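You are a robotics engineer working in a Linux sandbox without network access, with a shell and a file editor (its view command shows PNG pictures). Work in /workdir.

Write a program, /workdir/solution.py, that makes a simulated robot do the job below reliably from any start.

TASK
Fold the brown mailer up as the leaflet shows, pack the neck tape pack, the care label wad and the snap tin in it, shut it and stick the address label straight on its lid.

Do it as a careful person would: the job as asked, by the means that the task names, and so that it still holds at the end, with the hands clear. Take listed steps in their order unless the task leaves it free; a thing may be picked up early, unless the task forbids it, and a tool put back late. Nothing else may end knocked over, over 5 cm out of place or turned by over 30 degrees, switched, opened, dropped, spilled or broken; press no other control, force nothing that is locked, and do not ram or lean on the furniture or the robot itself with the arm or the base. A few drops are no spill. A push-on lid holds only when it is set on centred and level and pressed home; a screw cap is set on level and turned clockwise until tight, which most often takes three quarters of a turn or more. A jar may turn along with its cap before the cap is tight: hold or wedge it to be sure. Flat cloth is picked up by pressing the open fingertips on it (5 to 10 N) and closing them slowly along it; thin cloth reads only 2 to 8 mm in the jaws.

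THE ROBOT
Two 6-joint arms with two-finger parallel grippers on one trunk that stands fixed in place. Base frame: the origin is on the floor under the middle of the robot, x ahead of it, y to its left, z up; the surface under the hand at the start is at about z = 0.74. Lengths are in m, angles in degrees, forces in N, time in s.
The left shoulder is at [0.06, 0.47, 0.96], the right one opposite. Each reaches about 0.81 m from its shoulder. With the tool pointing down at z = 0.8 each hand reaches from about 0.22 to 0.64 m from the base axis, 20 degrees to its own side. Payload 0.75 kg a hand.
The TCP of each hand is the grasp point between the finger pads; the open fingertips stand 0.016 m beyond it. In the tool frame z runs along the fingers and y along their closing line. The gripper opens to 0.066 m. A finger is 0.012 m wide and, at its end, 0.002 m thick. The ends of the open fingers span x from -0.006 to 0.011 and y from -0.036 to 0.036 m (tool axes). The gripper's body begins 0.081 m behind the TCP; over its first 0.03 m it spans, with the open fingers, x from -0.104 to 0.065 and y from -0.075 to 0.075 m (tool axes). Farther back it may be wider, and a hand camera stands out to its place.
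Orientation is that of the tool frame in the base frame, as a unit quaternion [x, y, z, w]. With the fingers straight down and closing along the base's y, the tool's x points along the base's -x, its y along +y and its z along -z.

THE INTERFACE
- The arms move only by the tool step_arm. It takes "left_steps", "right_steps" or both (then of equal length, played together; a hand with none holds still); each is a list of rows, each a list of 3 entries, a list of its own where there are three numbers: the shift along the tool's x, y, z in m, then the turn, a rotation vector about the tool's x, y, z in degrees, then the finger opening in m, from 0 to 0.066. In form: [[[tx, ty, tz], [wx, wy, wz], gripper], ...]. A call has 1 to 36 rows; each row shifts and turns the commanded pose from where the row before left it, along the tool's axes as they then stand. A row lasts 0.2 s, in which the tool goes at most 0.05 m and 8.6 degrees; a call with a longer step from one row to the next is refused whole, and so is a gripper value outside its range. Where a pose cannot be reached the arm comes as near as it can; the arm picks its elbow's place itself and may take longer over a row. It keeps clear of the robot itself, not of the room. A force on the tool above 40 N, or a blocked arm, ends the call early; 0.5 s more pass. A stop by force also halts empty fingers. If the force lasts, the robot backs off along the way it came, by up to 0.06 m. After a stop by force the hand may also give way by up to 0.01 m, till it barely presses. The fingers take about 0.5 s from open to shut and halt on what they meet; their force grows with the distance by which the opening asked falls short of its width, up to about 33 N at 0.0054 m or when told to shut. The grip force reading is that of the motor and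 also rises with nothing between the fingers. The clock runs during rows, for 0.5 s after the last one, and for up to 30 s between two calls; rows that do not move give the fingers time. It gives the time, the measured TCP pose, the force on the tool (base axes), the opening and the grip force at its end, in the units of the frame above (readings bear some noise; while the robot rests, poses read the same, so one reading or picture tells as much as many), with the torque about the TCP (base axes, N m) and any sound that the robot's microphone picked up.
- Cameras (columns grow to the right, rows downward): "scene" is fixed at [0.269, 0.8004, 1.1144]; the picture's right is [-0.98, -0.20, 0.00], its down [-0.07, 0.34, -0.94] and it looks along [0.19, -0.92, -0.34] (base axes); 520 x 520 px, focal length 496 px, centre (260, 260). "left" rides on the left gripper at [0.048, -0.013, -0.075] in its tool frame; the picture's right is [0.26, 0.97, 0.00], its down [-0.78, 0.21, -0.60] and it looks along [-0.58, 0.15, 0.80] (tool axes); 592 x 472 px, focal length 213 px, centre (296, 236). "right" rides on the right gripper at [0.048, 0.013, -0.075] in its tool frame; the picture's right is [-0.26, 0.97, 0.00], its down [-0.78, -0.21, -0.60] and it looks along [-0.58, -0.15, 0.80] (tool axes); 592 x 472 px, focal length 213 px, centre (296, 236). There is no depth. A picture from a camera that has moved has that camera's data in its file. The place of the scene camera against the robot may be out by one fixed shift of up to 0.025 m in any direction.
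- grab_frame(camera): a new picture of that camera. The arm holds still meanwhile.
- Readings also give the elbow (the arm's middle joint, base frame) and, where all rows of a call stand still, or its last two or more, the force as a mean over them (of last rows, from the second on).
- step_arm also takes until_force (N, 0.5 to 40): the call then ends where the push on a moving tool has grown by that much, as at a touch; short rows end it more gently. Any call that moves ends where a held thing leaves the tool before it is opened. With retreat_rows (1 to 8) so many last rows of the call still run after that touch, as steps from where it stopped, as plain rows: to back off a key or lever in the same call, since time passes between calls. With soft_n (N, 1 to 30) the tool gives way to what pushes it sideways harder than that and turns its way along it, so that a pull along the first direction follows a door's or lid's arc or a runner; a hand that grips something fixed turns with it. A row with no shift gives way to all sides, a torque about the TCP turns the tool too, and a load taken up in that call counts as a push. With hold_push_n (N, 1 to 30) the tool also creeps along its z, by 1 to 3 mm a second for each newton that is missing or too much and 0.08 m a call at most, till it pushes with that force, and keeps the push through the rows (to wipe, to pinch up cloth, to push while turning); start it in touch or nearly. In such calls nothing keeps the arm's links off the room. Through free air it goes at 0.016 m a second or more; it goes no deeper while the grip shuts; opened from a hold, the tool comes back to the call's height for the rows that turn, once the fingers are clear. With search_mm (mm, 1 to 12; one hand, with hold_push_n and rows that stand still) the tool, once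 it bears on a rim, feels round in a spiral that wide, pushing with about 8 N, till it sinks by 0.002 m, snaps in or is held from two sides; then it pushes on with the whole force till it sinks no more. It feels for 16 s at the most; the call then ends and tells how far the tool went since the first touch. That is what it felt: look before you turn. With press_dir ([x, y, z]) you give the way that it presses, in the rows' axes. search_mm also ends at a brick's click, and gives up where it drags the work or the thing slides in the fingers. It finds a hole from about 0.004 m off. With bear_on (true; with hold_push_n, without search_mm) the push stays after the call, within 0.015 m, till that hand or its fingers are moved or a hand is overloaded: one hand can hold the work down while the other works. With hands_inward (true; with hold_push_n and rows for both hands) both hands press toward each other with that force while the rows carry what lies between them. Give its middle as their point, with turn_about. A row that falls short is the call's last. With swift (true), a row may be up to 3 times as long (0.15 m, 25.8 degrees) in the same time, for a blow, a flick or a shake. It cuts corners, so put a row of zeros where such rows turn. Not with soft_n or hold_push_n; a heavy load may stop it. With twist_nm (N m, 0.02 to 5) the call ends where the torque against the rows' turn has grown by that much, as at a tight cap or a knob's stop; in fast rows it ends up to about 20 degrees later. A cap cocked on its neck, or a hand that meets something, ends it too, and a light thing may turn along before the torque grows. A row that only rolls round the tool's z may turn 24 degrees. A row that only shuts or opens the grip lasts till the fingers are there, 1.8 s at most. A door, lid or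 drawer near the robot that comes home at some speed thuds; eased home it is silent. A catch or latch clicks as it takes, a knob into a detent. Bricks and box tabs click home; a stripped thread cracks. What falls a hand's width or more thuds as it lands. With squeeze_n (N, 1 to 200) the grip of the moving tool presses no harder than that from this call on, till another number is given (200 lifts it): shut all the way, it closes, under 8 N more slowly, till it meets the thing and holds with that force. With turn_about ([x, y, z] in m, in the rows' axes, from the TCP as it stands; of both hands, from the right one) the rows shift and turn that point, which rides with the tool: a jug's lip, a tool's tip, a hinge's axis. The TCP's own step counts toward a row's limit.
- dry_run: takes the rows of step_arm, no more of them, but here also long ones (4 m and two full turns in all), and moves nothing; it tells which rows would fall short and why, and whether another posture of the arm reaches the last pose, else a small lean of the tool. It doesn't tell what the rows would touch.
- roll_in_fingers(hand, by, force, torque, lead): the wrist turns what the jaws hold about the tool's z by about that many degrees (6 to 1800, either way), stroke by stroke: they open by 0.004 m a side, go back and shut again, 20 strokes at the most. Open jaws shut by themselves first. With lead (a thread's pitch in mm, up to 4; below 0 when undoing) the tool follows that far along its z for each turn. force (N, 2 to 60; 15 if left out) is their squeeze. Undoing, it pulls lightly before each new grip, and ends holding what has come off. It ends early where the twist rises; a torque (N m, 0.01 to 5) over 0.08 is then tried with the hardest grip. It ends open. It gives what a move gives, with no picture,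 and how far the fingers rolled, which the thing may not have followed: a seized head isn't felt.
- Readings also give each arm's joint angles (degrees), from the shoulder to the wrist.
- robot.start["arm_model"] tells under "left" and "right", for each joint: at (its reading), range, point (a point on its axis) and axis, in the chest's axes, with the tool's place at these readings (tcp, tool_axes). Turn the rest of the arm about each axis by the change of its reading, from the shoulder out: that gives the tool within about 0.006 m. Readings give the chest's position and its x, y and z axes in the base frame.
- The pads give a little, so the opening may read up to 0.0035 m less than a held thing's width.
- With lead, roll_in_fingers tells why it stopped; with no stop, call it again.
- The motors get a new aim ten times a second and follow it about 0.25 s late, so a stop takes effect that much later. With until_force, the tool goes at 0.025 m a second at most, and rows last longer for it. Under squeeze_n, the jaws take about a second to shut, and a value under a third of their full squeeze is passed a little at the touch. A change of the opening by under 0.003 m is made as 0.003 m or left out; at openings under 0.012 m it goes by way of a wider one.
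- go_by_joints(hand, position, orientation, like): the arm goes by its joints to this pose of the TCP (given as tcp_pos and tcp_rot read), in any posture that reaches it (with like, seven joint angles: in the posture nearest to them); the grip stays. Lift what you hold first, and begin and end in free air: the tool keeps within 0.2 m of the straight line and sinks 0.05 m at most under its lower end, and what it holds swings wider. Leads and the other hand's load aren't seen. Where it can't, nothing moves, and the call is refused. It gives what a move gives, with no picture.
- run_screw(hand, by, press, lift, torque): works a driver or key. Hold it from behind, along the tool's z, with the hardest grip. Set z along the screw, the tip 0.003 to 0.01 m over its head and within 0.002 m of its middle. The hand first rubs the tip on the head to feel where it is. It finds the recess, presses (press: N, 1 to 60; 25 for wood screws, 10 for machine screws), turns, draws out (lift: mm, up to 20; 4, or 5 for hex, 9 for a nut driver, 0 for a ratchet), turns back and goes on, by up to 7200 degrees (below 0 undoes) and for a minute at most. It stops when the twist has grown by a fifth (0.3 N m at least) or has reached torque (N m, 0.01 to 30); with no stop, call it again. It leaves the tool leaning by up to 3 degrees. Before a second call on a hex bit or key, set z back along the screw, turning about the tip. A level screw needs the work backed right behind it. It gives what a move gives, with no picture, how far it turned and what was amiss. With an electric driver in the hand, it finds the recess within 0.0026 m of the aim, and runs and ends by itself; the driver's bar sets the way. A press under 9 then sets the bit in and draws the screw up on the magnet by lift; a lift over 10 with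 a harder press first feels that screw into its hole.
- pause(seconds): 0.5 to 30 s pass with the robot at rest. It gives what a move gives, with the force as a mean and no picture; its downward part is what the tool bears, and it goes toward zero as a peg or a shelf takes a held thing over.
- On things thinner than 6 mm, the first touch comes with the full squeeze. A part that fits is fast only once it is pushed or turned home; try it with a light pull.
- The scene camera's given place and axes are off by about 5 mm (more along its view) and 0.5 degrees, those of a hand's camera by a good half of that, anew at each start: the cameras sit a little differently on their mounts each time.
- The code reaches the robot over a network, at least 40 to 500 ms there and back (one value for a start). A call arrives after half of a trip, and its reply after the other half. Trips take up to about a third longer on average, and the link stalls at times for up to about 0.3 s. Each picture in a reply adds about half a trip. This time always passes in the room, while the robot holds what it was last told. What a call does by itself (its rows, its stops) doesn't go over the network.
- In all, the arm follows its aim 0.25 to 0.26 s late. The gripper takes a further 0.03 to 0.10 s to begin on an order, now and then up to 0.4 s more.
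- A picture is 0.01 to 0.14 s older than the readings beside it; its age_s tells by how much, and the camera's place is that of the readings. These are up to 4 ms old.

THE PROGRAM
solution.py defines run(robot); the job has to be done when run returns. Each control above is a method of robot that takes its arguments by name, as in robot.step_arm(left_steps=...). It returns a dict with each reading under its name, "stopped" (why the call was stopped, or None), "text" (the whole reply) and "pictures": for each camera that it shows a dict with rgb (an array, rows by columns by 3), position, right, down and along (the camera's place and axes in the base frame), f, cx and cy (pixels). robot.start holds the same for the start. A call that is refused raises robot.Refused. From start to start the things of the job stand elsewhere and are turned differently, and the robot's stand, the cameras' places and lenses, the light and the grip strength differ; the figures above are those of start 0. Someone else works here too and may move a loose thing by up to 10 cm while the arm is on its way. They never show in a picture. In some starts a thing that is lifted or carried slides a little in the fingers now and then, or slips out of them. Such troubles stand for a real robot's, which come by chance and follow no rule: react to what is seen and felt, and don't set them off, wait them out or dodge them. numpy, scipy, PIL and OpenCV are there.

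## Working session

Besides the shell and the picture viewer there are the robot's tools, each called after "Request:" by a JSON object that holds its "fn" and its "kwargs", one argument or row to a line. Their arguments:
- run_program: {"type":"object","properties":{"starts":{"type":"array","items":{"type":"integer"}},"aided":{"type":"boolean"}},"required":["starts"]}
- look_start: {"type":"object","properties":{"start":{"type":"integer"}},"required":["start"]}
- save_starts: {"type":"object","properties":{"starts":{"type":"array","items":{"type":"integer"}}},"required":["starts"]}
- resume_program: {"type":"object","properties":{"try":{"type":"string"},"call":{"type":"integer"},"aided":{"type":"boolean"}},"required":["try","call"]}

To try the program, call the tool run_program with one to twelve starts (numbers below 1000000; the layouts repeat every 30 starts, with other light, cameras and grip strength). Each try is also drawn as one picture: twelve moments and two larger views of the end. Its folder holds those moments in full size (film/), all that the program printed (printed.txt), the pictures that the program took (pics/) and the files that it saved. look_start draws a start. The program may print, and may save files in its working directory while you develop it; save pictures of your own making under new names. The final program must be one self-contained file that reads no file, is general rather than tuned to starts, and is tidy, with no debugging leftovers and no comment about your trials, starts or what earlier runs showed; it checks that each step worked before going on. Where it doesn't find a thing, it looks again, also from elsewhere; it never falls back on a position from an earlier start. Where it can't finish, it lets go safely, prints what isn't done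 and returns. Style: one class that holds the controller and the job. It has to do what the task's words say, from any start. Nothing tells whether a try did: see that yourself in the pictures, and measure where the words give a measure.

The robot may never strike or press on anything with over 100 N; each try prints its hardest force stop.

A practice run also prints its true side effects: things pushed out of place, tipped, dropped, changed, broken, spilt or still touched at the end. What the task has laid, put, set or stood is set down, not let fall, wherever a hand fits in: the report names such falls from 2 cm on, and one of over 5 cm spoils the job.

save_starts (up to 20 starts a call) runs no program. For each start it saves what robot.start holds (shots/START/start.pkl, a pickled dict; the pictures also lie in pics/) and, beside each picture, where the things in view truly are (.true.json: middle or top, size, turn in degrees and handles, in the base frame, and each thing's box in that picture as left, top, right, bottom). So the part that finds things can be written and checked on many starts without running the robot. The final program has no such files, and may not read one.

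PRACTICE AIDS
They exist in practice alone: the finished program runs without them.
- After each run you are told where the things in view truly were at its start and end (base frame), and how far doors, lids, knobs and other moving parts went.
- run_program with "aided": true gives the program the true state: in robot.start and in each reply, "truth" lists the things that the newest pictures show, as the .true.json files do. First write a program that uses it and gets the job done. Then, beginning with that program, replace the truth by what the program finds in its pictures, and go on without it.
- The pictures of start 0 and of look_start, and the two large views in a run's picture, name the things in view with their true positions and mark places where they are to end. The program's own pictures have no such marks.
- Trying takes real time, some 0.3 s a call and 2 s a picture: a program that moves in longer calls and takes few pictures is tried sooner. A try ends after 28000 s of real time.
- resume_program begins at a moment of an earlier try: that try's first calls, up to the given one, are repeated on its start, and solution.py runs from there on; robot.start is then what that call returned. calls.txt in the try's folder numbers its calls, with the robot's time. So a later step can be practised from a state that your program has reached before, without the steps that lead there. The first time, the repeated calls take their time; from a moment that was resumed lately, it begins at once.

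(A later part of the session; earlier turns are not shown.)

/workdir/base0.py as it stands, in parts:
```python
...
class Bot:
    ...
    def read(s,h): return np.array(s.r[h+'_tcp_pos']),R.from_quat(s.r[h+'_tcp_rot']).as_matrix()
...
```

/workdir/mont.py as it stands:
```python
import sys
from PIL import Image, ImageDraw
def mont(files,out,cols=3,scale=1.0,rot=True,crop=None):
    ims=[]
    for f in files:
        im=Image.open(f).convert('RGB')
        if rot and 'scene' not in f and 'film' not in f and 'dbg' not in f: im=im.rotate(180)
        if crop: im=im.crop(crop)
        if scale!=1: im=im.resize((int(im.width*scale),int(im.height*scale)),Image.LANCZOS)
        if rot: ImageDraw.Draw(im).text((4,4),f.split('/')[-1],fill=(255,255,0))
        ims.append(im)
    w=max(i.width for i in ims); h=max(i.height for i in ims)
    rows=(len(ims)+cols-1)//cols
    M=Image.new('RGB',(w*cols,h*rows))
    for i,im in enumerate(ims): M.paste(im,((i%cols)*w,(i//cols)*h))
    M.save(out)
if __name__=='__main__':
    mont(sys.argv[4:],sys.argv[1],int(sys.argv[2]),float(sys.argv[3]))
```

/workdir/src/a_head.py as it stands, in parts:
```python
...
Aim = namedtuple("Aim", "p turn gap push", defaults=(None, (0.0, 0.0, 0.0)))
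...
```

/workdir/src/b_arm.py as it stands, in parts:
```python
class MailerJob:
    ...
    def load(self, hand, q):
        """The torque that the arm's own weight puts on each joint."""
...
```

```bash
cd /workdir && ls && cat mk.sh last.sh && cat src/a_head.py && cat src/b_arm.py
```

```text
ba.py
base0.py
dbg
dev.py
e1.py
e2.py
e3.py
e4.py
e5.py
flat.py
geo.py
kfit.py
kfit2.py
kin.py
kin_inc.py
last.sh
mk.sh
mont.py
pics
rect.py
runs
shots
solution.py
src
start0
truth.py
#!/bin/bash
cd /workdir; cat src/a_head.py src/b_arm.py src/c_see.py src/d_job.py dev.py $1 > solution.py; python3 -c "import ast;ast.parse(open('solution.py').read())"
#!/bin/bash
cd /workdir; D=$(ls -d runs/*/ | sort | tail -1); echo $D; cat $D/out.txt | cut -c1-260
ls $D/s[0-9]*.png >/dev/null 2>&1 && python3 - "$D" "${1:-4}" "${2:-0.8}" <<'P'
import sys,glob
from mont import mont
mont(sorted(glob.glob(sys.argv[1]+'s[0-9]*.png')),'dbg/a.png',int(sys.argv[2]),float(sys.argv[3]),rot=False)
P
"""Folds a roll-end mailer, packs it, shuts it and labels it.

Lengths are in metres and angles in degrees. The box frame has its origin under
the middle of the mailer's floor, u toward the lid, v to the left and w up.
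"""
from collections import namedtuple

import cv2
import numpy as np
from scipy.ndimage import map_coordinates
from scipy.spatial.transform import Rotation

HANDS = ("left", "right")
SIDE = {"left": 1, "right": -1}
OTHER = {"left": "right", "right": "left"}
UP = np.array([0.0, 0.0, 1.0])
DOWN = np.diag([-1.0, 1.0, -1.0])
TABLE = 0.74
OPEN = 0.066
ROW_TIME = 0.2

# The arm: links, joint ranges, stiffness (N m a degree) and where the fingertips end.
UPPER_ARM = np.array([0.06, 0.0, 0.3])
FOREARM = 0.3
HAND = 0.1997
TIP = 0.016
RANGES = np.array([[-173, 173], [-102, 68], [14, 176], [-173, 173], [-103, 124], [-173, 173]])
STIFFNESS = np.radians([90.0, 240.0, 200.0, 40.0, 60.0, 20.0])

# Spread of an arm's unknowns: joint zeros, joint give, joint play, camera shift and turn, foot shift and tilt.
ARM_SPREAD = np.array([1.0, 0.6, 0.6, 2.0, 2.0, 2.5] + [0.03, 0.08, 0.3, 0.3] + [0.1, 0.1]
                      + [0.0025] * 3 + [0.25] * 3 + [0.001] * 3 + [0.15] * 2)

CARD = 0.003
Aim = namedtuple("Aim", "p turn gap push", defaults=(None, (0.0, 0.0, 0.0)))
Panel = namedtuple("Panel", "parent hinge out outline")


def rot(vector):
    """Rotation matrix of a rotation vector in degrees."""
    return cv2.Rodrigues(np.radians(np.asarray(vector, float)))[0]


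def rotvec(matrix):
    return Rotation.from_matrix(matrix).as_rotvec(degrees=True)


def rx(angle):
    return rot([angle, 0, 0])


def ry(angle):
    return rot([0, angle, 0])


def rz(angle):
    return rot([0, 0, angle])


def unit(vector):
    vector = np.asarray(vector, float)
    return vector / (np.linalg.norm(vector, axis=-1, keepdims=True) + 1e-12)


def wrap(angle, period=360.0):
    return (angle + period / 2) % period - period / 2


def mailer_panels():
    """The blank as it lies flat: each panel's parent, hinge, way out from the hinge and outline (mm)."""
    def mirrored(half):
        return half + [(u, -v) for u, v in half[::-1]]

    panels = {
        "floor": (None, (0, 0), (1, 0), mirrored([(-56.6, 93.2), (56.6, 93.2)])),
        "front": ("floor", (-56.6, 0), (-1, 0),
                  mirrored([(-109.3, 0.1), (-112.3, 7.3), (-119.6, 10.3), (-119.6, 90), (-56.6, 90)])),
        "back": ("floor", (56.6, 0), (1, 0), mirrored([(56.6, 90), (119.6, 90)])),
        "lid": ("back", (119.6, 0), (1, 0), mirrored([(119.6, 82.3), (229, 82.3)])),
        "tuck": ("lid", (229, 0), (1, 0), mirrored([(229, 77.6), (268.7, 77.6), (281.4, 72.3), (286.7, 59.6)])),
    }
    ear = [(59.7, 90), (59.7, 139.7), (62.7, 142.7), (101.8, 142.7), (116.8, 115.9), (116.8, 90)]
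    inner = [(53.9, 163.2), (51, 224.7), (39, 224.7), (38, 227.5), (20, 227.5), (19, 224.7)]
    wing = [(122, 81.6), (126.5, 98.3), (136, 111.6), (149, 122.8), (166, 136.3), (204.2, 136.3), (223.1, 83),
            (223.1, 81.6)]
    sided = {
        "front ear": ("front", 90, [(-u, v) for u, v in ear]),
        "back ear": ("back", 90, ear),
        "outer": ("floor", 93.2, [(-58.1, 93.2), (-58.1, 156.3), (58.1, 156.3), (58.1, 93.2)]),
        "top": ("outer", 156.3, [(-53.9, 156.3), (-53.9, 163.2), (53.9, 163.2), (53.9, 156.3)]),
        "inner": ("top", 163.2, inner + [(-u, v) for u, v in inner[::-1]]),
        "wing": ("lid", 81.6, wing),
    }
    for hand, side in SIDE.items():
        for name, (parent, hinge, outline) in sided.items():
            parent = f"{hand} {parent}" if parent in sided else parent
            panels[f"{hand} {name}"] = (parent, (0, side * hinge), (0, side), [(u, side * v) for u, v in outline])
    return {name: Panel(parent, np.array([*hinge, 500 * CARD]) / 1000, np.array([*out, 0.0]), np.array(outline) / 1000)
            for name, (parent, hinge, out, outline) in panels.items()}


PANELS = mailer_panels()
SLOTS = [np.array([(17.5, 84.6), (41.5, 84.6), (41.5, 89.3), (17.5, 89.3)]) * (su, sv) / 1000
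         for su in (1, -1) for sv in (1, -1)]


class Setback(Exception):
    """A step did not work and could not be mended."""


class MailerJob:
    def __init__(self, robot):
        self.robot = robot
        self.reading = robot.start
        self.shoulder = {h: np.array(robot.start["arm_model"][h]["point"][1]) + robot.start["chest position"]
                         for h in HANDS}
        self.errors = {h: np.zeros(len(ARM_SPREAD)) for h in HANDS}
        self.mount, self.command, self.aim, self.planned = {}, {}, {}, {}
        self.slack = {h: np.zeros(6) for h in HANDS}
        self.trim = {h: np.zeros((2, 6)) for h in HANDS}
        for h in HANDS:
            p, turn = self.read_pose(h)
            picture = robot.start["pictures"][h]
            self.mount[h] = (turn.T @ (picture["position"] - p), turn.T @ self.given_axes(picture))
            self.take_over(h, OPEN)
        self.box = np.zeros(3)
        self.angles = dict.fromkeys(PANELS, 0.0)
        self.scene_pose = None
        self.prepare_model()

    # ---------------------------------------------------------------- kinematics

    def chain(self, hand, q):
        """Joint axes, points on them, and the TCP's place and axes for these joint angles."""
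        s, shoulder = -SIDE[hand], self.shoulder[hand]
        waist = rz(s * q[0])
        upper = waist @ ry(q[1])
        fore = upper @ ry(q[2])
        elbow = shoulder + upper @ UPPER_ARM
        wrist = elbow + fore[:, 2] * FOREARM
        pitch = fore @ rz(s * q[3]) @ ry(q[4])
        turn = pitch @ rz(s * q[5])
        axes = np.array([s * UP, upper[:, 1], upper[:, 1], s * fore[:, 2], pitch[:, 1], s * turn[:, 2]])
        return axes, np.array([shoulder, shoulder, elbow, wrist, wrist, wrist]), wrist + turn[:, 2] * HAND, turn

    def solve(self, hand, p, turn, near=None):
        """Joint angles that put the TCP there, or None where it is too far."""
        s = -SIDE[hand]
        wrist = p - turn[:, 2] * HAND - self.shoulder[hand]
        upper, offset = np.linalg.norm(UPPER_ARM), np.arctan2(UPPER_ARM[0], UPPER_ARM[2])
        cosine = (wrist @ wrist - upper ** 2 - FOREARM ** 2) / (2 * upper * FOREARM)
        if abs(cosine) > 1:
            return None
        bend = np.arccos(cosine)
        lean = np.arctan2(np.hypot(*wrist[:2]), wrist[2]) - np.arctan2(FOREARM * np.sin(bend), upper + FOREARM * cosine)
        waist, q1, q2 = np.degrees([np.arctan2(wrist[1], wrist[0]), lean - offset, bend + offset])
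        m = (rz(waist) @ ry(q1 + q2)).T @ turn
        a, b, c = np.degrees([np.arctan2(m[1, 2], m[0, 2]), np.arccos(np.clip(m[2, 2], -1, 1)),
                              np.arctan2(m[2, 1], -m[2, 0])])
        ways = [np.array([s * waist, q1, q2, s * a, b, s * c]),
                np.array([s * waist, q1, q2, wrap(s * a + 180), -b, wrap(s * c + 180)])]
        return ways[0] if near is None else min(ways, key=lambda q: abs(wrap(q - near)).sum())

    def load(self, hand, q):
        """The torque that the arm's own weight puts on each joint."""
        axes, points, _, turn = self.chain(hand, q)
        masses = ((1, 0.8, 0.25 * points[1] + 0.75 * points[2]), (2, 0.75, (points[2] + points[3]) / 2),
                  (4, 0.75, points[3] + 0.085 * turn[:, 2]))
        torque = np.zeros(6)
        for last, mass, middle in masses:
            arm = middle - points
            torque[:last + 1] += (9.8 * mass * (arm[:, 0] * axes[:, 1] - arm[:, 1] * axes[:, 0]))[:last + 1]
        return torque

    def joint_errors(self, hand, q, errors):
        torque = self.load(hand, q)
        shift = errors[:6].copy()
        shift[1:5] += errors[6:10] * torque[1:5]
        shift[3:5] += errors[10:12] * np.tanh(torque[3:5] / 0.05)
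        return shift

    def true_pose(self, hand, q, errors=None):
        """Where the TCP truly is at these joint readings."""
        errors = self.errors[hand] if errors is None else errors
        p, turn = self.chain(hand, q + self.joint_errors(hand, q, errors))[2:]
        tilt = rot([*errors[21:23], 0])
        return self.shoulder[hand] + errors[18:21] + tilt @ (p - self.shoulder[hand]), tilt @ turn

    def joints_for(self, hand, tip, turn, near=None):
        """The joint readings at which the fingertips truly stand there, or None out of reach."""
        errors = self.errors[hand]
        back = rot([*errors[21:23], 0]).T
        p = self.shoulder[hand] + back @ (tip - TIP * turn[:, 2] - self.shoulder[hand] - errors[18:21])
        q = self.solve(hand, p, back @ turn, near)
        if q is None:
            return None
        q = q - self.joint_errors(hand, q, errors)
        return q if np.all((q > RANGES[:, 0]) & (q < RANGES[:, 1])) else None

    def read_pose(self, hand):
        turn = Rotation.from_quat(self.reading[f"{hand}_tcp_rot"]).as_matrix()
        return np.array(self.reading[f"{hand}_tcp_pos"]), turn

    def joints(self, hand):
        coarse = np.delete(self.reading[f"{hand}_joint angles"], 2)
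        fine = self.solve(hand, *self.read_pose(hand), coarse)
        return coarse if fine is None or abs(fine - coarse).max() > 1 else (fine + coarse) / 2

    def tip(self, hand):
        """The true place of the fingertips and the tool's axes."""
        p, turn = self.true_pose(hand, self.joints(hand))
        return p + TIP * turn[:, 2], turn

    # ---------------------------------------------------------------- motion

    def take_over(self, hand, gap):
        """Carries on from the measured pose, which is what the robot commands after a stop."""
        self.command[hand] = self.read_pose(hand)
        self.aim[hand] = Aim(*self.tip(hand), gap)
        self.planned[hand] = self.joints(hand)

    def jump(self, hand, tip, turn):
        """Goes by the joints to a pose in free air, which also pins down the commanded pose."""
        q = self.joints_for(hand, tip, turn)
        p, axes = self.chain(hand, q)[2:]
        self.reading = self.robot.go_by_joints(hand=hand, position=p.tolist(), like=np.insert(q, 2, 0).tolist(),
                                               orientation=Rotation.from_matrix(axes).as_quat().tolist())
        self.take_over(hand, self.aim[hand].gap)
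        if not self.reading["stopped"]:
            self.command[hand] = (p, axes)

    def lead(self, hand, q, slack):
        """How far the command has to lead each joint against its friction and sag."""
        torque = self.load(hand, q)
        friction = np.array([0.19, 0.5 + 0.08 * abs(torque[1]), 0.45, 0.18, 0.27, 0.17])
        sag = np.array([0, 0.2, 0.17, 0, 0.1, 0]) + np.array([0, 0.17, 0, 0.8, 0.55, 0]) * torque
        share = (slack + 1) / 2
        return slack * friction - sag + (1 - share) * self.trim[hand][0] + share * self.trim[hand][1]

    def rows_to(self, hand, aims):
        """Rows of step_arm that take the hand through these aims, one row each."""
        poses, q, slack = [], self.planned[hand], self.slack[hand]
        for aim in aims:
            before, q = q, self.joints_for(hand, aim.p, aim.turn, q)
            if q is None or abs(q - before).max() > 60:
                raise Setback(f"the {hand} hand cannot reach {np.round(aim.p, 3)}")
            axes, points = self.chain(hand, q)[:2]
            press = np.cross(axes, aim.p - points) @ np.asarray(aim.push) / STIFFNESS
            slack = np.clip(slack + (q - before) / 0.08, -1, 1)
            if np.any(aim.push):
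                slack[1] = np.clip(slack[1] + press[1] / 0.05, -1, 1)
            poses.append((*self.chain(hand, q + self.lead(hand, q, slack) + press)[2:], aim.gap))
        rows, (p, turn) = [], self.command[hand]
        for goal, axes, gap in poses:
            shift, spin = turn.T @ (goal - p), rotvec(turn.T @ axes)
            scale = max(1.0, np.linalg.norm(shift) / 0.049, np.linalg.norm(spin) / 8.5)
            rows.append([(shift / scale).tolist(), (spin / scale).tolist(), float(gap)])
            p, turn = p + turn @ shift / scale, turn @ rot(spin / scale)
        return rows, (p, turn), q, slack

    def move(self, paths, speed=0.12, spin=35.0, wait=0, free=True, **options):
        """Takes the hands through their aims together, in straight lines. Returns False after a stop by force."""
        paths = {h: [path] if isinstance(path, Aim) else list(path) for h, path in paths.items()}
        steps, last = {h: [] for h in paths}, {h: self.aim[h] for h in paths}
        for i in range(max(map(len, paths.values()))):
            goals = {h: path[min(i, len(path) - 1)] for h, path in paths.items()}
            turns = {h: rotvec(last[h].turn.T @ goals[h].turn) for h in paths}
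            count = max(max(np.linalg.norm(goals[h].p - last[h].p) / speed, np.linalg.norm(turns[h]) / spin)
                        for h in paths)
            count = max(1, int(np.ceil(count / ROW_TIME - 1e-6)))
            for h, goal in goals.items():
                a, gap = last[h], last[h].gap if goal.gap is None else goal.gap
                steps[h] += [Aim(a.p + (goal.p - a.p) * t, a.turn @ rot(turns[h] * t), gap,
                                 np.add(a.push, np.subtract(goal.push, a.push) * t))
                             for t in np.arange(1, count + 1) / count]
                last[h] = steps[h][-1]
        for h in paths:
            steps[h] += [last[h]] * wait
            self.rows_to(h, steps[h][::2] + steps[h][-1:])
        for first in range(0, max(map(len, steps.values())), 36):
            plans = {h: self.rows_to(h, steps[h][first:first + 36]) for h in paths}
            self.reading = self.robot.step_arm(**{f"{h}_steps": plan[0] for h, plan in plans.items()}, **options)
            for h, (rows, self.command[h], self.planned[h], self.slack[h]) in plans.items():
                self.aim[h] = steps[h][first + len(rows) - 1]
            if self.reading["stopped"]:
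                self.after_stop(paths)
                return False
        if free:
            for h in paths:
                self.learn_friction(h, 0.4)
        return True

    def after_stop(self, hands):
        for h in hands:
            self.take_over(h, self.aim[h].gap)

    def learn_friction(self, hand, gain):
        miss = self.planned[hand] - self.joints(hand)
        for row, way in enumerate((-1, 1)):
            driven = self.slack[hand] * way > 0.99
            self.trim[hand][row] = np.clip(self.trim[hand][row] + gain * miss * driven, -1.0, 1.0)

    def settle(self, *hands, within=0.0012, tries=3):
        """Nudges the joints until the fingertips stand at their aims."""
        for _ in range(tries):
            off = [h for h in hands if np.linalg.norm(self.tip(h)[0] - self.aim[h].p) > within]
            if not off:
                return
            for h in off:
                self.learn_friction(h, 0.5)
                self.planned[h] = self.joints(h)
            self.move({h: self.aim[h] for h in off}, wait=1)

    def grip(self, hand, gap, wait=2, **options):
        """Works the fingers alone and returns the opening that they reach."""
        self.aim[hand] = self.aim[hand]._replace(gap=gap)
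        self.reading = self.robot.step_arm(**{f"{hand}_steps": [[[0, 0, 0], [0, 0, 0], gap]] * wait}, **options)
        if self.reading["stopped"]:
            self.after_stop([hand])
        return self.reading[f"{hand}_finger_gap"]
```

```bash
cd /workdir && cat src/c_see.py src/d_job.py dev.py e5.py
```

```text
    # ---------------------------------------------------------------- the mailer's shape

    def prepare_model(self):
        """Sample points along all panel edges, and a map of which panel covers each place of the blank."""
        self.cover = np.zeros((1000, 1000), np.uint8)
        points, normals, owners = [], [], []
        outlines = [(i, panel.outline, 1) for i, panel in enumerate(PANELS.values())] + [(0, s, -1) for s in SLOTS]
        for index, outline, way in outlines:
            corners = np.round((outline[:, ::-1] * 2000 + (500, 300)) * 16).astype(np.int32)
            cv2.fillPoly(self.cover, [corners], index + 1 if way > 0 else 0, shift=4)
            way *= np.sign(cv2.contourArea(outline.astype(np.float32), True))
            for a, b in zip(outline, np.roll(outline, -1, 0)):
                length = np.linalg.norm(b - a)
                if length > 0.006:
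                    along = (b - a) / length
                    for x in np.linspace(0.002, length - 0.002, int(length / 0.003)):
                        points.append([*(a + along * x), CARD / 2])
                        normals.append([way * along[1], -way * along[0], 0])
                        owners.append(index)
        self.edge = (np.array(points), np.array(normals), np.array(owners))

    @staticmethod
    def folded(angles, box=None):
        """For each panel the rotation and shift that take the flat blank's points to the box frame (or the room)."""
        frames = {}
        for name, panel in PANELS.items():
            if panel.parent is None:
                frames[name] = (np.eye(3), np.zeros(3)) if box is None else (rz(box[2]), np.array([*box[:2], TABLE]))
                continue
            turn, shift = frames[panel.parent]
            fold = rot(np.array([panel.out[1], -panel.out[0], 0]) * angles.get(name, 0.0))
            frames[name] = (turn @ fold, shift + turn @ (panel.hinge - fold @ panel.hinge))
        return frames

    def depth_of_card(self, frames, eye, rays):
        """How far along each ray the nearest panel lies (inf where there is none), and which it is."""
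        nearest, which = np.full(len(rays), np.inf), np.full(len(rays), -1)
        for index, (turn, shift) in enumerate(frames.values()):
            start, way = turn.T @ (eye - shift), rays @ turn
            for height in (0.0, CARD):
                reach = (height - start[2]) / np.where(abs(way[:, 2]) < 1e-6, 1e-6, way[:, 2])
                cell = np.clip((start[:2] + way[:, :2] * reach[:, None]) * 2000 + (300.5, 500.5), 0, 999).astype(int)
                hit = (self.cover[cell[:, 0], cell[:, 1]] == index + 1) & (reach > 0) & (reach < nearest)
                nearest[hit], which[hit] = reach[hit], index
        return nearest, which

    def to_room(self, point):
        return np.array([*self.box[:2], TABLE]) + rz(self.box[2]) @ np.asarray(point, float)

    def to_box(self, point):
        return (point - np.array([*self.box[:2], TABLE])) @ rz(self.box[2])

    # ---------------------------------------------------------------- pictures

    @staticmethod
    def given_axes(picture):
        return Rotation.from_matrix(np.stack([picture[k] for k in ("right", "down", "along")], 1)).as_matrix()

    def camera_pose(self, view, errors=None):
        hand = view["camera"]
        if hand == "scene":
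            return self.scene_pose or (view["position"], self.given_axes(view))
        errors = self.errors[hand] if errors is None else errors
        p, turn = self.true_pose(hand, view["q"], errors)
        place, axes = self.mount[hand]
        return p + turn @ (place + errors[12:15]), turn @ rot(errors[15:18]) @ axes

    def look(self, camera):
        """A new picture with the camera's true pose and the layers that the fits need."""
        view = dict(self.robot.grab_frame(camera=camera)["pictures"][camera], camera=camera)
        if camera in HANDS:
            place, axes = self.mount[camera]
            turn = self.given_axes(view) @ axes.T
            q = self.solve(camera, view["position"] - turn @ place, turn, self.joints(camera))
            view["q"] = self.joints(camera) if q is None else q
        view["pose"] = self.camera_pose(view)
        return self.with_layers(view)

    @staticmethod
    def with_layers(view):
        rgb = cv2.GaussianBlur(view["rgb"].astype(np.float32), (0, 0), 0.7)
        dark = cv2.morphologyEx((rgb.max(-1) < 60).astype(np.uint8), cv2.MORPH_OPEN, np.ones((7, 7), np.uint8))
        view.update(blue=rgb[..., 2], brown=(rgb[..., 0] - rgb[..., 2]) / (rgb.sum(-1) + 30),
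                    dark=cv2.dilate(dark, np.ones((7, 7), np.uint8)))
        return view

    @staticmethod
    def project(view, points, pose=None):
        """Pixels (column, row) and depth of points in the room."""
        eye, axes = pose or view["pose"]
        local = (points - eye) @ axes
        pixels = view["f"] * local[..., :2] / np.maximum(local[..., 2:], 1e-3) + (view["cx"] - 0.5, view["cy"] - 0.5)
        return pixels, local[..., 2]

    @staticmethod
    def rays(view, pixels, pose=None):
        flat = (np.asarray(pixels, float) - (view["cx"] - 0.5, view["cy"] - 0.5)) / view["f"]
        return unit(np.concatenate([flat, np.ones_like(flat[..., :1])], -1) @ (pose or view["pose"])[1].T)

    @staticmethod
    def sample(layer, pixels, order=1):
        return map_coordinates(layer, [pixels[..., 1], pixels[..., 0]], order=order, mode="nearest")

    def in_sight(self, view, pixels, depth, margin=3):
        rows, columns = view["dark"].shape
        return (depth > 0.02) & np.all((pixels > margin) & (pixels < (columns - margin - 1, rows - margin - 1)), -1)

    def place_points(self, frames, points, owners):
        turns, shifts = (np.array(part) for part in zip(*frames.values()))
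        return np.einsum("nij,nj->ni", turns[owners], points) + shifts[owners]

    def match_outline(self, view, frames, radius, pose=None):
        """Finds the card's outline against its background within so many pixels of where the model has it."""
        pose = pose or view["pose"]
        points, normals, owners = self.edge

        def seen(flat):
            return self.project(view, self.place_points(frames, flat, owners), pose)

        pixels, depth = seen(points)
        across = unit(seen(points + np.cross(normals, UP) * 1e-4)[0] - pixels)[:, ::-1] * (-1, 1)
        across *= np.sign(((seen(points + normals * 1e-4)[0] - pixels) * across).sum(1))[:, None]
        points = points + np.sign(((seen(points + UP * 1e-4)[0] - pixels) * across).sum(1))[:, None] * UP * CARD / 2
        pixels, depth = seen(points)
        keep = self.in_sight(view, pixels, depth)
        for gap in (1.2, 3.0):
            beside = self.rays(view, pixels + across * gap, pose)
            keep &= np.isinf(self.depth_of_card(frames, pose[0], beside)[0])
        points, owners, pixels, across = points[keep], owners[keep], pixels[keep], across[keep]
        steps = np.arange(-radius - 3, radius + 3.01, 0.5)
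        line = pixels[:, None] + across[:, None] * steps[:, None]
        blue, brown, dark = self.sample(view["blue"], line), self.sample(view["brown"], line), self.sample(view["dark"], line, 0)
        slope, steps = blue[:, 7:-5] - blue[:, 5:-7], steps[6:-6]
        fading = np.maximum(brown[:, :-12] - brown[:, 12:], brown[:, 2:-10] - brown[:, 8:-4])
        score = slope * (fading > 0.04) * (dark[:, 6:-6] == 0) * (1 - 0.3 * abs(steps) / radius)
        each, best = np.arange(len(score)), score.argmax(1)
        found = (score[each, best] > 4) & (best > 0) & (best < len(steps) - 1)
        best = np.clip(best, 1, len(steps) - 2)
        a, b, c = (slope[each, best + k] for k in (-1, 0, 1))
        offset = steps[best] + 0.5 * np.clip(0.5 * (a - c) / np.minimum(a - 2 * b + c, -1e-6), -1, 1)
        return points[found], owners[found], (pixels + across * offset[:, None])[found], across[found]

    @staticmethod
    def adjust(misfit, x, spread, noise=None, rounds=3, prior=None):
        """Gauss-Newton with a prior; with a noise level the misfits are weighed robustly. Gives x and its information."""
        prior = np.zeros(len(x)) if prior is None else prior
        for _ in range(rounds):
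            r = misfit(x)
            slopes = np.stack([(misfit(x + step) - r) / 0.01 for step in np.diag(spread * 0.01)], 1)
            weight = np.ones(len(r)) if noise is None else 1 / (1 + (r / noise) ** 2) / (2 * noise) ** 2
            information = slopes.T @ (slopes * weight[:, None]) + np.eye(len(x))
            x = x - spread * np.linalg.solve(information, slopes.T @ (weight * r) + (x - prior) / spread)
        return x, information / np.outer(spread, spread)

    def fit_camera(self, view, spread, radii=(16, 12, 8, 5, 3, 2)):
        """The camera's pose as the mailer's outline tells it, with its information, or None."""
        frames, (eye, axes) = self.folded(self.angles, self.box), view["pose"]
        x = np.zeros(6)
        for radius in radii:
            points, owners, pixels, across = self.match_outline(view, frames, radius, (eye + x[:3], rot(x[3:]) @ axes))
            if len(points) < 60:
                return None
            placed = self.place_points(frames, points, owners)

            def misfit(y):
                return ((self.project(view, placed, (eye + y[:3], rot(y[3:]) @ axes))[0] - pixels) * across).sum(1)

            x, information = self.adjust(misfit, x, np.repeat(spread, 3), radius / 4, 4)
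        if np.median(abs(misfit(x))) > 0.45:
            return None
        return eye + x[:3], rot(x[3:]) @ axes, information

    def fit_mailer(self, views, names=(), shift=0.004, give=10.0, radii=(10, 6, 3, 2)):
        """Refines the mailer's place and the named folds from its outline. Returns how well each is known."""
        start = np.r_[self.box, [self.angles[n] for n in names]]
        spread = np.r_[shift, shift, shift * 400, np.full(len(names), give)]
        x = start.copy()

        def frames_at(y):
            return self.folded({**self.angles, **dict(zip(names, y[3:]))}, y[:3])

        for radius in radii:
            matches = [self.match_outline(view, frames_at(x), radius) for view in views]

            def misfit(y):
                frames = frames_at(y)
                return np.concatenate([((self.project(view, self.place_points(frames, points, owners))[0] - pixels)
                                        * across).sum(1) for view, (points, owners, pixels, across) in zip(views, matches)])

            x, information = self.adjust(misfit, x, spread, max(radius / 4, 0.7), prior=start)
        self.box = x[:3]
        self.angles.update(zip(names, x[3:]))
        return np.sqrt(np.diag(np.linalg.inv(information)))

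    # ---------------------------------------------------------------- finding the blank and calibrating on it

    def top_view(self, view, layer, corner, size, cell, height):
        """A layer of the picture as seen from above on a level plane, and where it is in sight."""
        x, y = np.meshgrid(corner[0] + cell * np.arange(size[0]), corner[1] + cell * np.arange(size[1]), indexing="ij")
        pixels, depth = self.project(view, np.stack([x, y, np.full_like(x, height)], -1))
        maps = np.clip(pixels, -10, 2000).astype(np.float32)
        return cv2.remap(layer, maps, None, cv2.INTER_LINEAR), self.in_sight(view, pixels, depth)

    def find_blank(self, views):
        """Rough place of the flat blank: where its shape covers the most brown and the least of the table."""
        corner, cell, evidence = np.array([-0.2, -0.8]), 0.004, np.zeros((320, 400), np.float32)
        for view in views:
            brown, seen = self.top_view(view, view["brown"], corner, evidence.shape, cell, TABLE + CARD)
            seen &= self.top_view(view, view["dark"], corner, evidence.shape, cell, TABLE + CARD)[0] == 0
            if seen[80:220, 100:300].sum() > 500:
                low, high = np.percentile(brown[80:220, 100:300][seen[80:220, 100:300]], (15, 97))
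                evidence += seen * np.clip((brown - (low + high) / 2) / max(high - low, 0.05) * 4, -1, 1)
        best = (-np.inf,)
        for yaw in range(-180, 180, 3):
            shape = np.zeros((161, 161), np.float32)
            for panel in PANELS.values():
                cv2.fillPoly(shape, [np.round((panel.outline @ rz(yaw)[:2, :2].T / cell + 80)[:, ::-1]).astype(np.int32)], 1)
            shape = 2 * shape - cv2.dilate(shape, np.ones((9, 9), np.uint8))
            _, score, _, (column, row) = cv2.minMaxLoc(cv2.matchTemplate(evidence, shape, cv2.TM_CCORR))
            best = max(best, (score / (shape > 0).sum(), *(corner + cell * (np.array([row, column]) + 80)), yaw))
        self.box = np.array(best[1:])
        return best[0] > 0.6

    def sight_on_blank(self, view, spread):
        """Notes with the picture where the camera stood against the blank."""
        fit = self.fit_camera(view, spread)
        if fit is None:
            return False
        back = np.kron(np.eye(2), rz(-self.box[2]))
        doubt = back @ np.linalg.inv(fit[2]) @ back.T + np.diag([0.0003] * 3 + [0.06] * 3) ** 2
        view["sighting"] = (self.to_box(fit[0]), rz(-self.box[2]) @ fit[1], np.linalg.inv(np.linalg.cholesky(doubt)))
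        return True

    def calibrate(self, views):
        """Solves for both arms' errors and the blank's place from the sightings. Returns each one's misfit."""
        n = len(ARM_SPREAD)
        known = {}

        def misfit(x):
            parts = []
            for index, view in enumerate(views):
                errors = x[:n] if view["camera"] == "left" else x[n:2 * n]
                key = (index, errors.tobytes())
                if key not in known:
                    known[key] = self.camera_pose(view, errors)
                eye, axes = known[key]
                place, turn, weight = view["sighting"]
                back = rz(-x[-1])
                skew = np.degrees(cv2.Rodrigues(back @ axes @ turn.T)[0].ravel())
                parts.append(weight @ np.r_[back @ (eye - (*x[-3:-1], TABLE)) - place, skew])
            return np.concatenate(parts)

        x = np.r_[self.errors["left"], self.errors["right"], self.box]
        spread = np.r_[ARM_SPREAD, ARM_SPREAD, 0.05, 0.05, 10]
        x = self.adjust(misfit, x, spread, rounds=2, prior=np.r_[np.zeros(2 * n), self.box])[0]
        self.errors, self.box = {"left": x[:n], "right": x[n:2 * n]}, x[-3:]
        for h in HANDS:
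            p, turn = self.true_pose(h, self.planned[h])
            self.aim[h] = self.aim[h]._replace(p=p + TIP * turn[:, 2], turn=turn)
        return np.linalg.norm(misfit(x).reshape(-1, 6), axis=1)

    # ---------------------------------------------------------------- the job

    def facing(self, hand, heading, lean=0.0, roll=0.0):
        """Tool axes: fingers down and leant toward the heading, the camera on the side they lean away from."""
        return rz(heading) @ ry(-lean) @ DOWN @ rz(roll)

    def rest_aim(self, hand):
        return Aim(np.array([0.33, SIDE[hand] * 0.36, 0.98]), self.facing(hand, -SIDE[hand] * 40))

    def survey(self):
        """Finds the blank, and uses its known shape to learn where the hands and cameras truly are."""
        for h in sorted(HANDS, key=lambda h: -SIDE[h] * self.aim[h].p[1]):
            self.jump(h, np.array([0.33, SIDE[h] * 0.2, 1.0]), self.facing(h, -SIDE[h] * 25, -8))
        self.move({h: self.aim[h]._replace(gap=0.0) for h in HANDS}, wait=2)
        views = [self.look(h) for h in HANDS]
        if not self.find_blank(views):
            raise Setback("the mailer was not found")
        self.move({h: self.rest_aim(h) for h in HANDS}, speed=0.2)
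        scene = self.look("scene")
        sightings = []
        for h in HANDS:
            s = SIDE[h]
            for u, v, w, heading, lean, roll in ((0.10, 0.05, 0.20, 30, 0, 0), (0.09, -0.02, 0.11, 50, 25, 0),
                                                 (0.04, 0.04, 0.07, 60, 12, 70), (0.02, 0.10, 0.10, 60, -5, 20),
                                                 (0.0, 0.06, 0.08, 60, 10, -45), (0.08, 0.13, 0.06, 50, 15, 80),
                                                 (-0.03, 0.10, 0.13, 70, 20, -20)):
                tip = self.to_room((u, s * v, w))
                for extra in (0, 8, 16, 24, 32):
                    turn = self.facing(h, -s * heading, lean + extra, s * -roll)
                    q = self.joints_for(h, tip, turn)
                    if q is not None and q[2] > 25 and q[1] < 62:
                        self.move({h: Aim(tip, turn)}, speed=0.18, spin=40, wait=1)
                        view = self.look(h)
                        if self.sight_on_blank(view, (0.01, 3.0)):
                            sightings.append(view)
                        break
            self.move({h: [Aim(self.aim[h].p * (1, 1, 0) + (0, 0, 0.93), self.aim[h].turn), self.rest_aim(h)]}, speed=0.2)
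        misfits = self.calibrate(sightings)
        print(len(sightings), np.round(misfits, 1))
        self.sightings = sightings
        self.scene0 = scene


import pickle as _pk, time as _time, os as _os
np.set_printoptions(linewidth=220, suppress=True, precision=1)
class Spy:
    def __init__(s, robot):
        s.r=robot; s.start=robot.start; s.Refused=robot.Refused; s.n=0; s.truth={}; s.last=robot.start; s.note(robot.start); s.pics=0; s.job=None
    def note(s, r):
        for t in r.get('truth') or []: s.truth[t['name'].replace('brown mailer ','')]=dict(t,n=s.n)
    def __getattr__(s, name):
        f=getattr(s.r,name)
        def g(**k):
            r=f(**k); s.n+=1; s.note(r); s.last=r
            if r.get('stopped'): say('  STOP',s.n,name,r['stopped'][:110])
            for line in r['text'].split('\n'):
                if not line.startswith(('time_s','left_','right_','chest','left joints','right joints','taken','stopped')): say('  text',s.n,line[:160])
            return r
        return g
_out=open('out.txt','w')
def say(*a):
    import builtins; builtins.print(*a,file=_out,flush=True)
print=say
SHORT={'front wall':'F','back wall':'B','lid':'L','tuck flap':'T','left front ear':'lfe','left back ear':'lbe','right front ear':'rfe','right back ear':'rbe','left outer wall':'lo','left wall top':'lt','left inner wall':'li','right outer wall':'ro','right wall top':'rt','right inner wall':'ri','left lid wing':'lw','right lid wing':'rw'}
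LONG={'front wall':'front','back wall':'back','lid':'lid','tuck flap':'tuck','left outer wall':'left outer','left wall top':'left top','left inner wall':'left inner','right outer wall':'right outer','right wall top':'right top','right inner wall':'right inner','left lid wing':'left wing','right lid wing':'right wing'}
class Dev(MailerJob):
    def __init__(s, robot, state=None):
        s.spy=Spy(robot); s.k=0
        if state is None: super().__init__(s.spy)
        else:
            d=_pk.load(open(state,'rb')); s.__dict__.update(d['d']); s.spy.n=d['n']; s.spy.truth=d['truth']; s.robot=s.spy; s.prepare_model()
    def mark(s, name):
        d={k:v for k,v in s.__dict__.items() if k not in('robot','spy','cover','edge','k')}
        d['reading']={k:v for k,v in s.reading.items() if k!='pictures'}
        _pk.dump(dict(d=d,n=s.spy.n,truth=s.spy.truth),open(f'{name}.pkl','wb')); say('MARK',name,'call',s.spy.n,'t',s.reading['time_s'])
    def tell(s, tag=''):
        T=s.spy.truth; m=T.get('brown mailer'); o=''
        if m: o+=f"box {m['centre']} {m['yaw']+90:.0f} t{m['tilt']} "
        o+=' '.join(f"{SHORT[k]}={t['now']:.0f}"+('' if t['n']==s.spy.n else '?') for k,t in sorted(T.items(),key=lambda kv:list(SHORT).index(kv[0]) if kv[0] in SHORT else 0) if k in SHORT and abs(t['now'])>0.7)
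        say(f'[{s.spy.n}]',tag,o,'|',' '.join(f"{h[0]}{s.to_box(s.tip(h)[0])*1000}" for h in HANDS if s.tip(h)[0][2]<0.96))
    def snap(s, tag, *cams):
        vs=[]; n0=s.spy.n
        for c in cams or ('scene',):
            v=s.look(c); vs.append(v); s.k+=1
            im=v['rgb'] if c=='scene' else v['rgb'][::-1,::-1]
            im=np.ascontiguousarray(im[...,::-1]); cv2.putText(im,f'{s.k} {tag}',(6,18),0,0.6,(0,255,255),2); cv2.imwrite(f's{s.k:03d}.png',im)
        for t in s.spy.truth.values():
            if t['n']>n0: t['n']=s.spy.n
        s.tell(tag); return vs
    def true_angles(s):
        for k,t in s.spy.truth.items():
            if k in SHORT: s.angles[LONG.get(k,k)]=t['now']
    def B(s,u,v,w): return s.to_room(np.array([u,v,w])/1000)
def run(robot):
    j=Dev(robot); t=_time.time()
    j.survey(); say('box',j.box*[1000,1000,1],j.spy.truth['brown mailer'],_time.time()-t)
    for h in HANDS: say(h,np.round(j.errors[h]/ARM_SPREAD,1), np.round(j.trim[h],2).tolist())
    j.mark('cal')
    # view the left gripper from the right camera
    L=[]
    j.move({'right':Aim(np.array([0.36,-0.14,1.0]),j.facing('right',90,55),OPEN)})
    for gap in (0,OPEN):
      for roll in (0,45,90,-90):
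        j.move({'left':Aim(np.array([0.36,0.06,0.85]),j.facing('left',-90,0,roll),gap)},wait=2); j.settle('left')
        v=j.snap(f'roll {roll}','right')[0]; L.append((v,j.tip('left'),gap))
    _pk.dump(L,open('grip.pkl','wb'))
```

```bash
cd /workdir && python3 - <<'P'
s=open('dev.py').read()
s=s.replace("d=_pk.load(open(state,'rb')); s.__dict__.update(d['d']);","d=_pk.load(open(state,'rb')); s.__dict__.update(d['d']); s.aim={h:Aim(*a) for h,a in s.aim.items()};")
s=s.replace("        d['reading']=","        d['aim']={h:tuple(a) for h,a in s.aim.items()}\n        d['reading']=")
open('dev.py','w').write(s)
P
./mk.sh e5.py
```

```text
(no output)
```

Request:
{"fn": "run_program", "kwargs": {
  "starts": [5],
  "aided": true
}}

```text
start 5: the program ran to its end; ended at 111 s after 67 calls; force stops 0; side effects: none; picture: runs/010_start5/film.png
truly, at the start (base frame, m): brown mailer middle [0.35, 0.013, 0.741], turned -90.0 degrees; neck tape pack middle [0.432, 0.344, 0.756], turned 131.0 degrees; brown mailer inside top [0.354, 0.013, 0.743], turned -90.0 degrees; care label wad middle [0.531, 0.441, 0.757], turned 138.0 degrees; snap tin middle [0.48, 0.397, 0.757], turned 134.0 degrees; address label middle [0.355, -0.283, 0.816], turned -94.0 degrees; brown mailer front wall middle [0.263, 0.013, 0.741], turned to 0.0 degrees (shut 90.0, open 0.0); brown mailer right front ear middle [0.263, -0.102, 0.741], turned to -0.0 degrees (shut 90.0, open 0.0); trim board middle [0.481, 0.392, 0.744], turned 134.0 degrees; brown mailer right outer wall middle [0.35, -0.112, 0.741], turned to -0.0 degrees (shut 90.0, open 0.0); brown mailer left front ear middle [0.264, 0.128, 0.741], turned to -0.0 degrees (shut 90.0, open 0.0); brown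 mailer right wall top middle [0.35, -0.147, 0.741], turned to 0.0 degrees (shut 90.0, open 0.0); brown mailer back wall middle [0.439, 0.013, 0.741], turned to -0.0 degrees (shut 90.0, open 0.0); brown mailer left outer wall middle [0.351, 0.138, 0.741], turned to -0.0 degrees (shut 90.0, open 0.0); brown mailer right back ear middle [0.437, -0.102, 0.741], turned to 0.0 degrees (shut 90.0, open 0.0); brown mailer right inner wall middle [0.35, -0.181, 0.741], turned to 0.0 degrees (shut 90.0, open 0.0)
truly, at the end (base frame, m): brown mailer middle [0.35, 0.013, 0.741], turned -90.0 degrees; neck tape pack middle [0.432, 0.344, 0.756], turned 131.0 degrees; brown mailer inside top [0.354, 0.013, 0.743], turned -90.0 degrees; care label wad middle [0.531, 0.441, 0.757], turned 138.0 degrees; snap tin middle [0.48, 0.397, 0.757], turned 134.0 degrees; address label middle [0.355, -0.283, 0.816], turned -94.0 degrees; brown mailer left outer wall middle [0.351, 0.138, 0.741], turned to -0.0 degrees (shut 90.0, open 0.0); brown mailer back wall middle [0.439, 0.013, 0.741], turned to -0.0 degrees (shut 90.0, open 0.0); brown mailer left back ear middle [0.437, 0.127, 0.741], turned to 0.0 degrees (shut 90.0, open 0.0); brown mailer front wall middle [0.263, 0.013, 0.741], turned to 0.0 degrees (shut 90.0, open 0.0); brown mailer left wall top middle [0.351, 0.173, 0.741], turned to 0.0 degrees (shut 90.0, open 0.0); brown mailer left front ear middle [0.264, 0.128, 0.741], turned to -0.0 degrees (shut 90.0, open 0.0); brown mailer left inner wall middle [0.351, 0.207, 0.741], turned to 0.0 degrees (shut 90.0, open 0.0); brown mailer right outer wall middle [0.35, -0.112, 0.741], turned to -0.0 degrees (shut 90.0, open 0.0); brown mailer lid middle [0.525, 0.012, 0.741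], turned to -0.0 degrees (shut 90.0, open 0.0); brown mailer left lid wing middle [0.525, 0.117, 0.741], turned to 0.0 degrees (shut 90.0, open 0.0)
truly, parts that move: brown mailer front wall turns from 90 (shut) to 0 (open) degrees: 0 at the start, 0 to 0 on the way, 0 at the end; brown mailer right front ear turns from 90 (shut) to 0 (open) degrees: -0 at the start, -0 to -0 on the way, -0 at the end; brown mailer right outer wall turns from 90 (shut) to 0 (open) degrees: -0 at the start, -0 to -0 on the way, -0 at the end; brown mailer left front ear turns from 90 (shut) to 0 (open) degrees: -0 at the start, -0 to -0 on the way, -0 at the end; brown mailer right wall top turns from 90 (shut) to 0 (open) degrees: 0 at the start, 0 to 0 on the way, 0 at the end; brown mailer back wall turns from 90 (shut) to 0 (open) degrees: -0 at the start, -0 to -0 on the way, -0 at the end; brown mailer left outer wall turns from 90 (shut) to 0 (open) degrees: -0 at the start, -0 to -0 on the way, -0 at the end; brown mailer right back ear turns from 90 (shut) to 0 (open) degrees: 0 at the start, 0 to 0 on the way, 0 at the end
```

```bash
cd /workdir && ./last.sh 4 0.8; ls runs/010_start5
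```

```text
runs/010_start5/
14 [0.4 0.8 1.3 1.  0.9 0.7 0.3 1.  1.2 2.8 0.6 1.2 1.  1.2]
box [353.4  14.7  -0.2] {'name': 'brown mailer', 'centre': [0.35, 0.013, 0.741], 'size': [0.186, 0.113, 0.003], 'yaw': -90.0, 'tilt': 0, 'foot_top_z': [0.74, 0.743], 'n': 37} 49.46206212043762
left [ 0.2 -0.1 -0.1 -0.4 -0.3  0.9 -0.   0.  -0.   0.1  0.  -0.1  0.1 -0.8 -1.3  1.3 -0.3 -0.  -0.   0.1  0.1  0.   0.1] [[-0.1, 0.04, -0.1, 0.07, 0.13, -0.46], [-0.22, -0.05, -0.06, 0.15, 0.18, -0.06]]
right [-0.4 -0.4 -0.3  0.9 -0.2 -1.2  0.1 -0.2 -0.  -0.2 -0.   0.5 -0.8  0.3  0.8  0.1  0.2 -0.2  0.  -0.1 -0.2  0.5  0.2] [[-0.2, 0.07, 0.01, 0.05, 0.1, -0.53], [-0.19, -0.07, -0.26, 0.17, 0.19, -0.03]]
MARK cal call 37 t 59.7
[41] roll 0 box [0.35, 0.013, 0.741] 0 t0  | l[  6.   45.1 109.8]
[43] roll 45 box [0.35, 0.013, 0.741] 0 t0  | l[  6.4  44.9 109.7]
[46] roll 90 box [0.35, 0.013, 0.741] 0 t0  | l[  7.   45.2 109.3]
[50] roll -90 box [0.35, 0.013, 0.741] 0 t0  | l[  6.   45.7 109.9]
[53] roll 0 box [0.35, 0.013, 0.741] 0 t0  | l[  6.7  44.3 110.4]
[58] roll 45 box [0.35, 0.013, 0.741] 0 t0  | l[  6.2  45.1 109.7]
[62] roll 90 box [0.35, 0.013, 0.741] 0 t0  | l[  6.2  45.7 109.8]
[67] roll -90 box [0.35, 0.013, 0.741] 0 t0  | l[  7.1  45.7 109.8]
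cal.pkl
calls.txt
film
film.png
grip.pkl
out.txt
pics
printed.txt
s001.png
s002.png
s003.png
s004.png
s005.png
s006.png
s007.png
s008.png
solution.py
```

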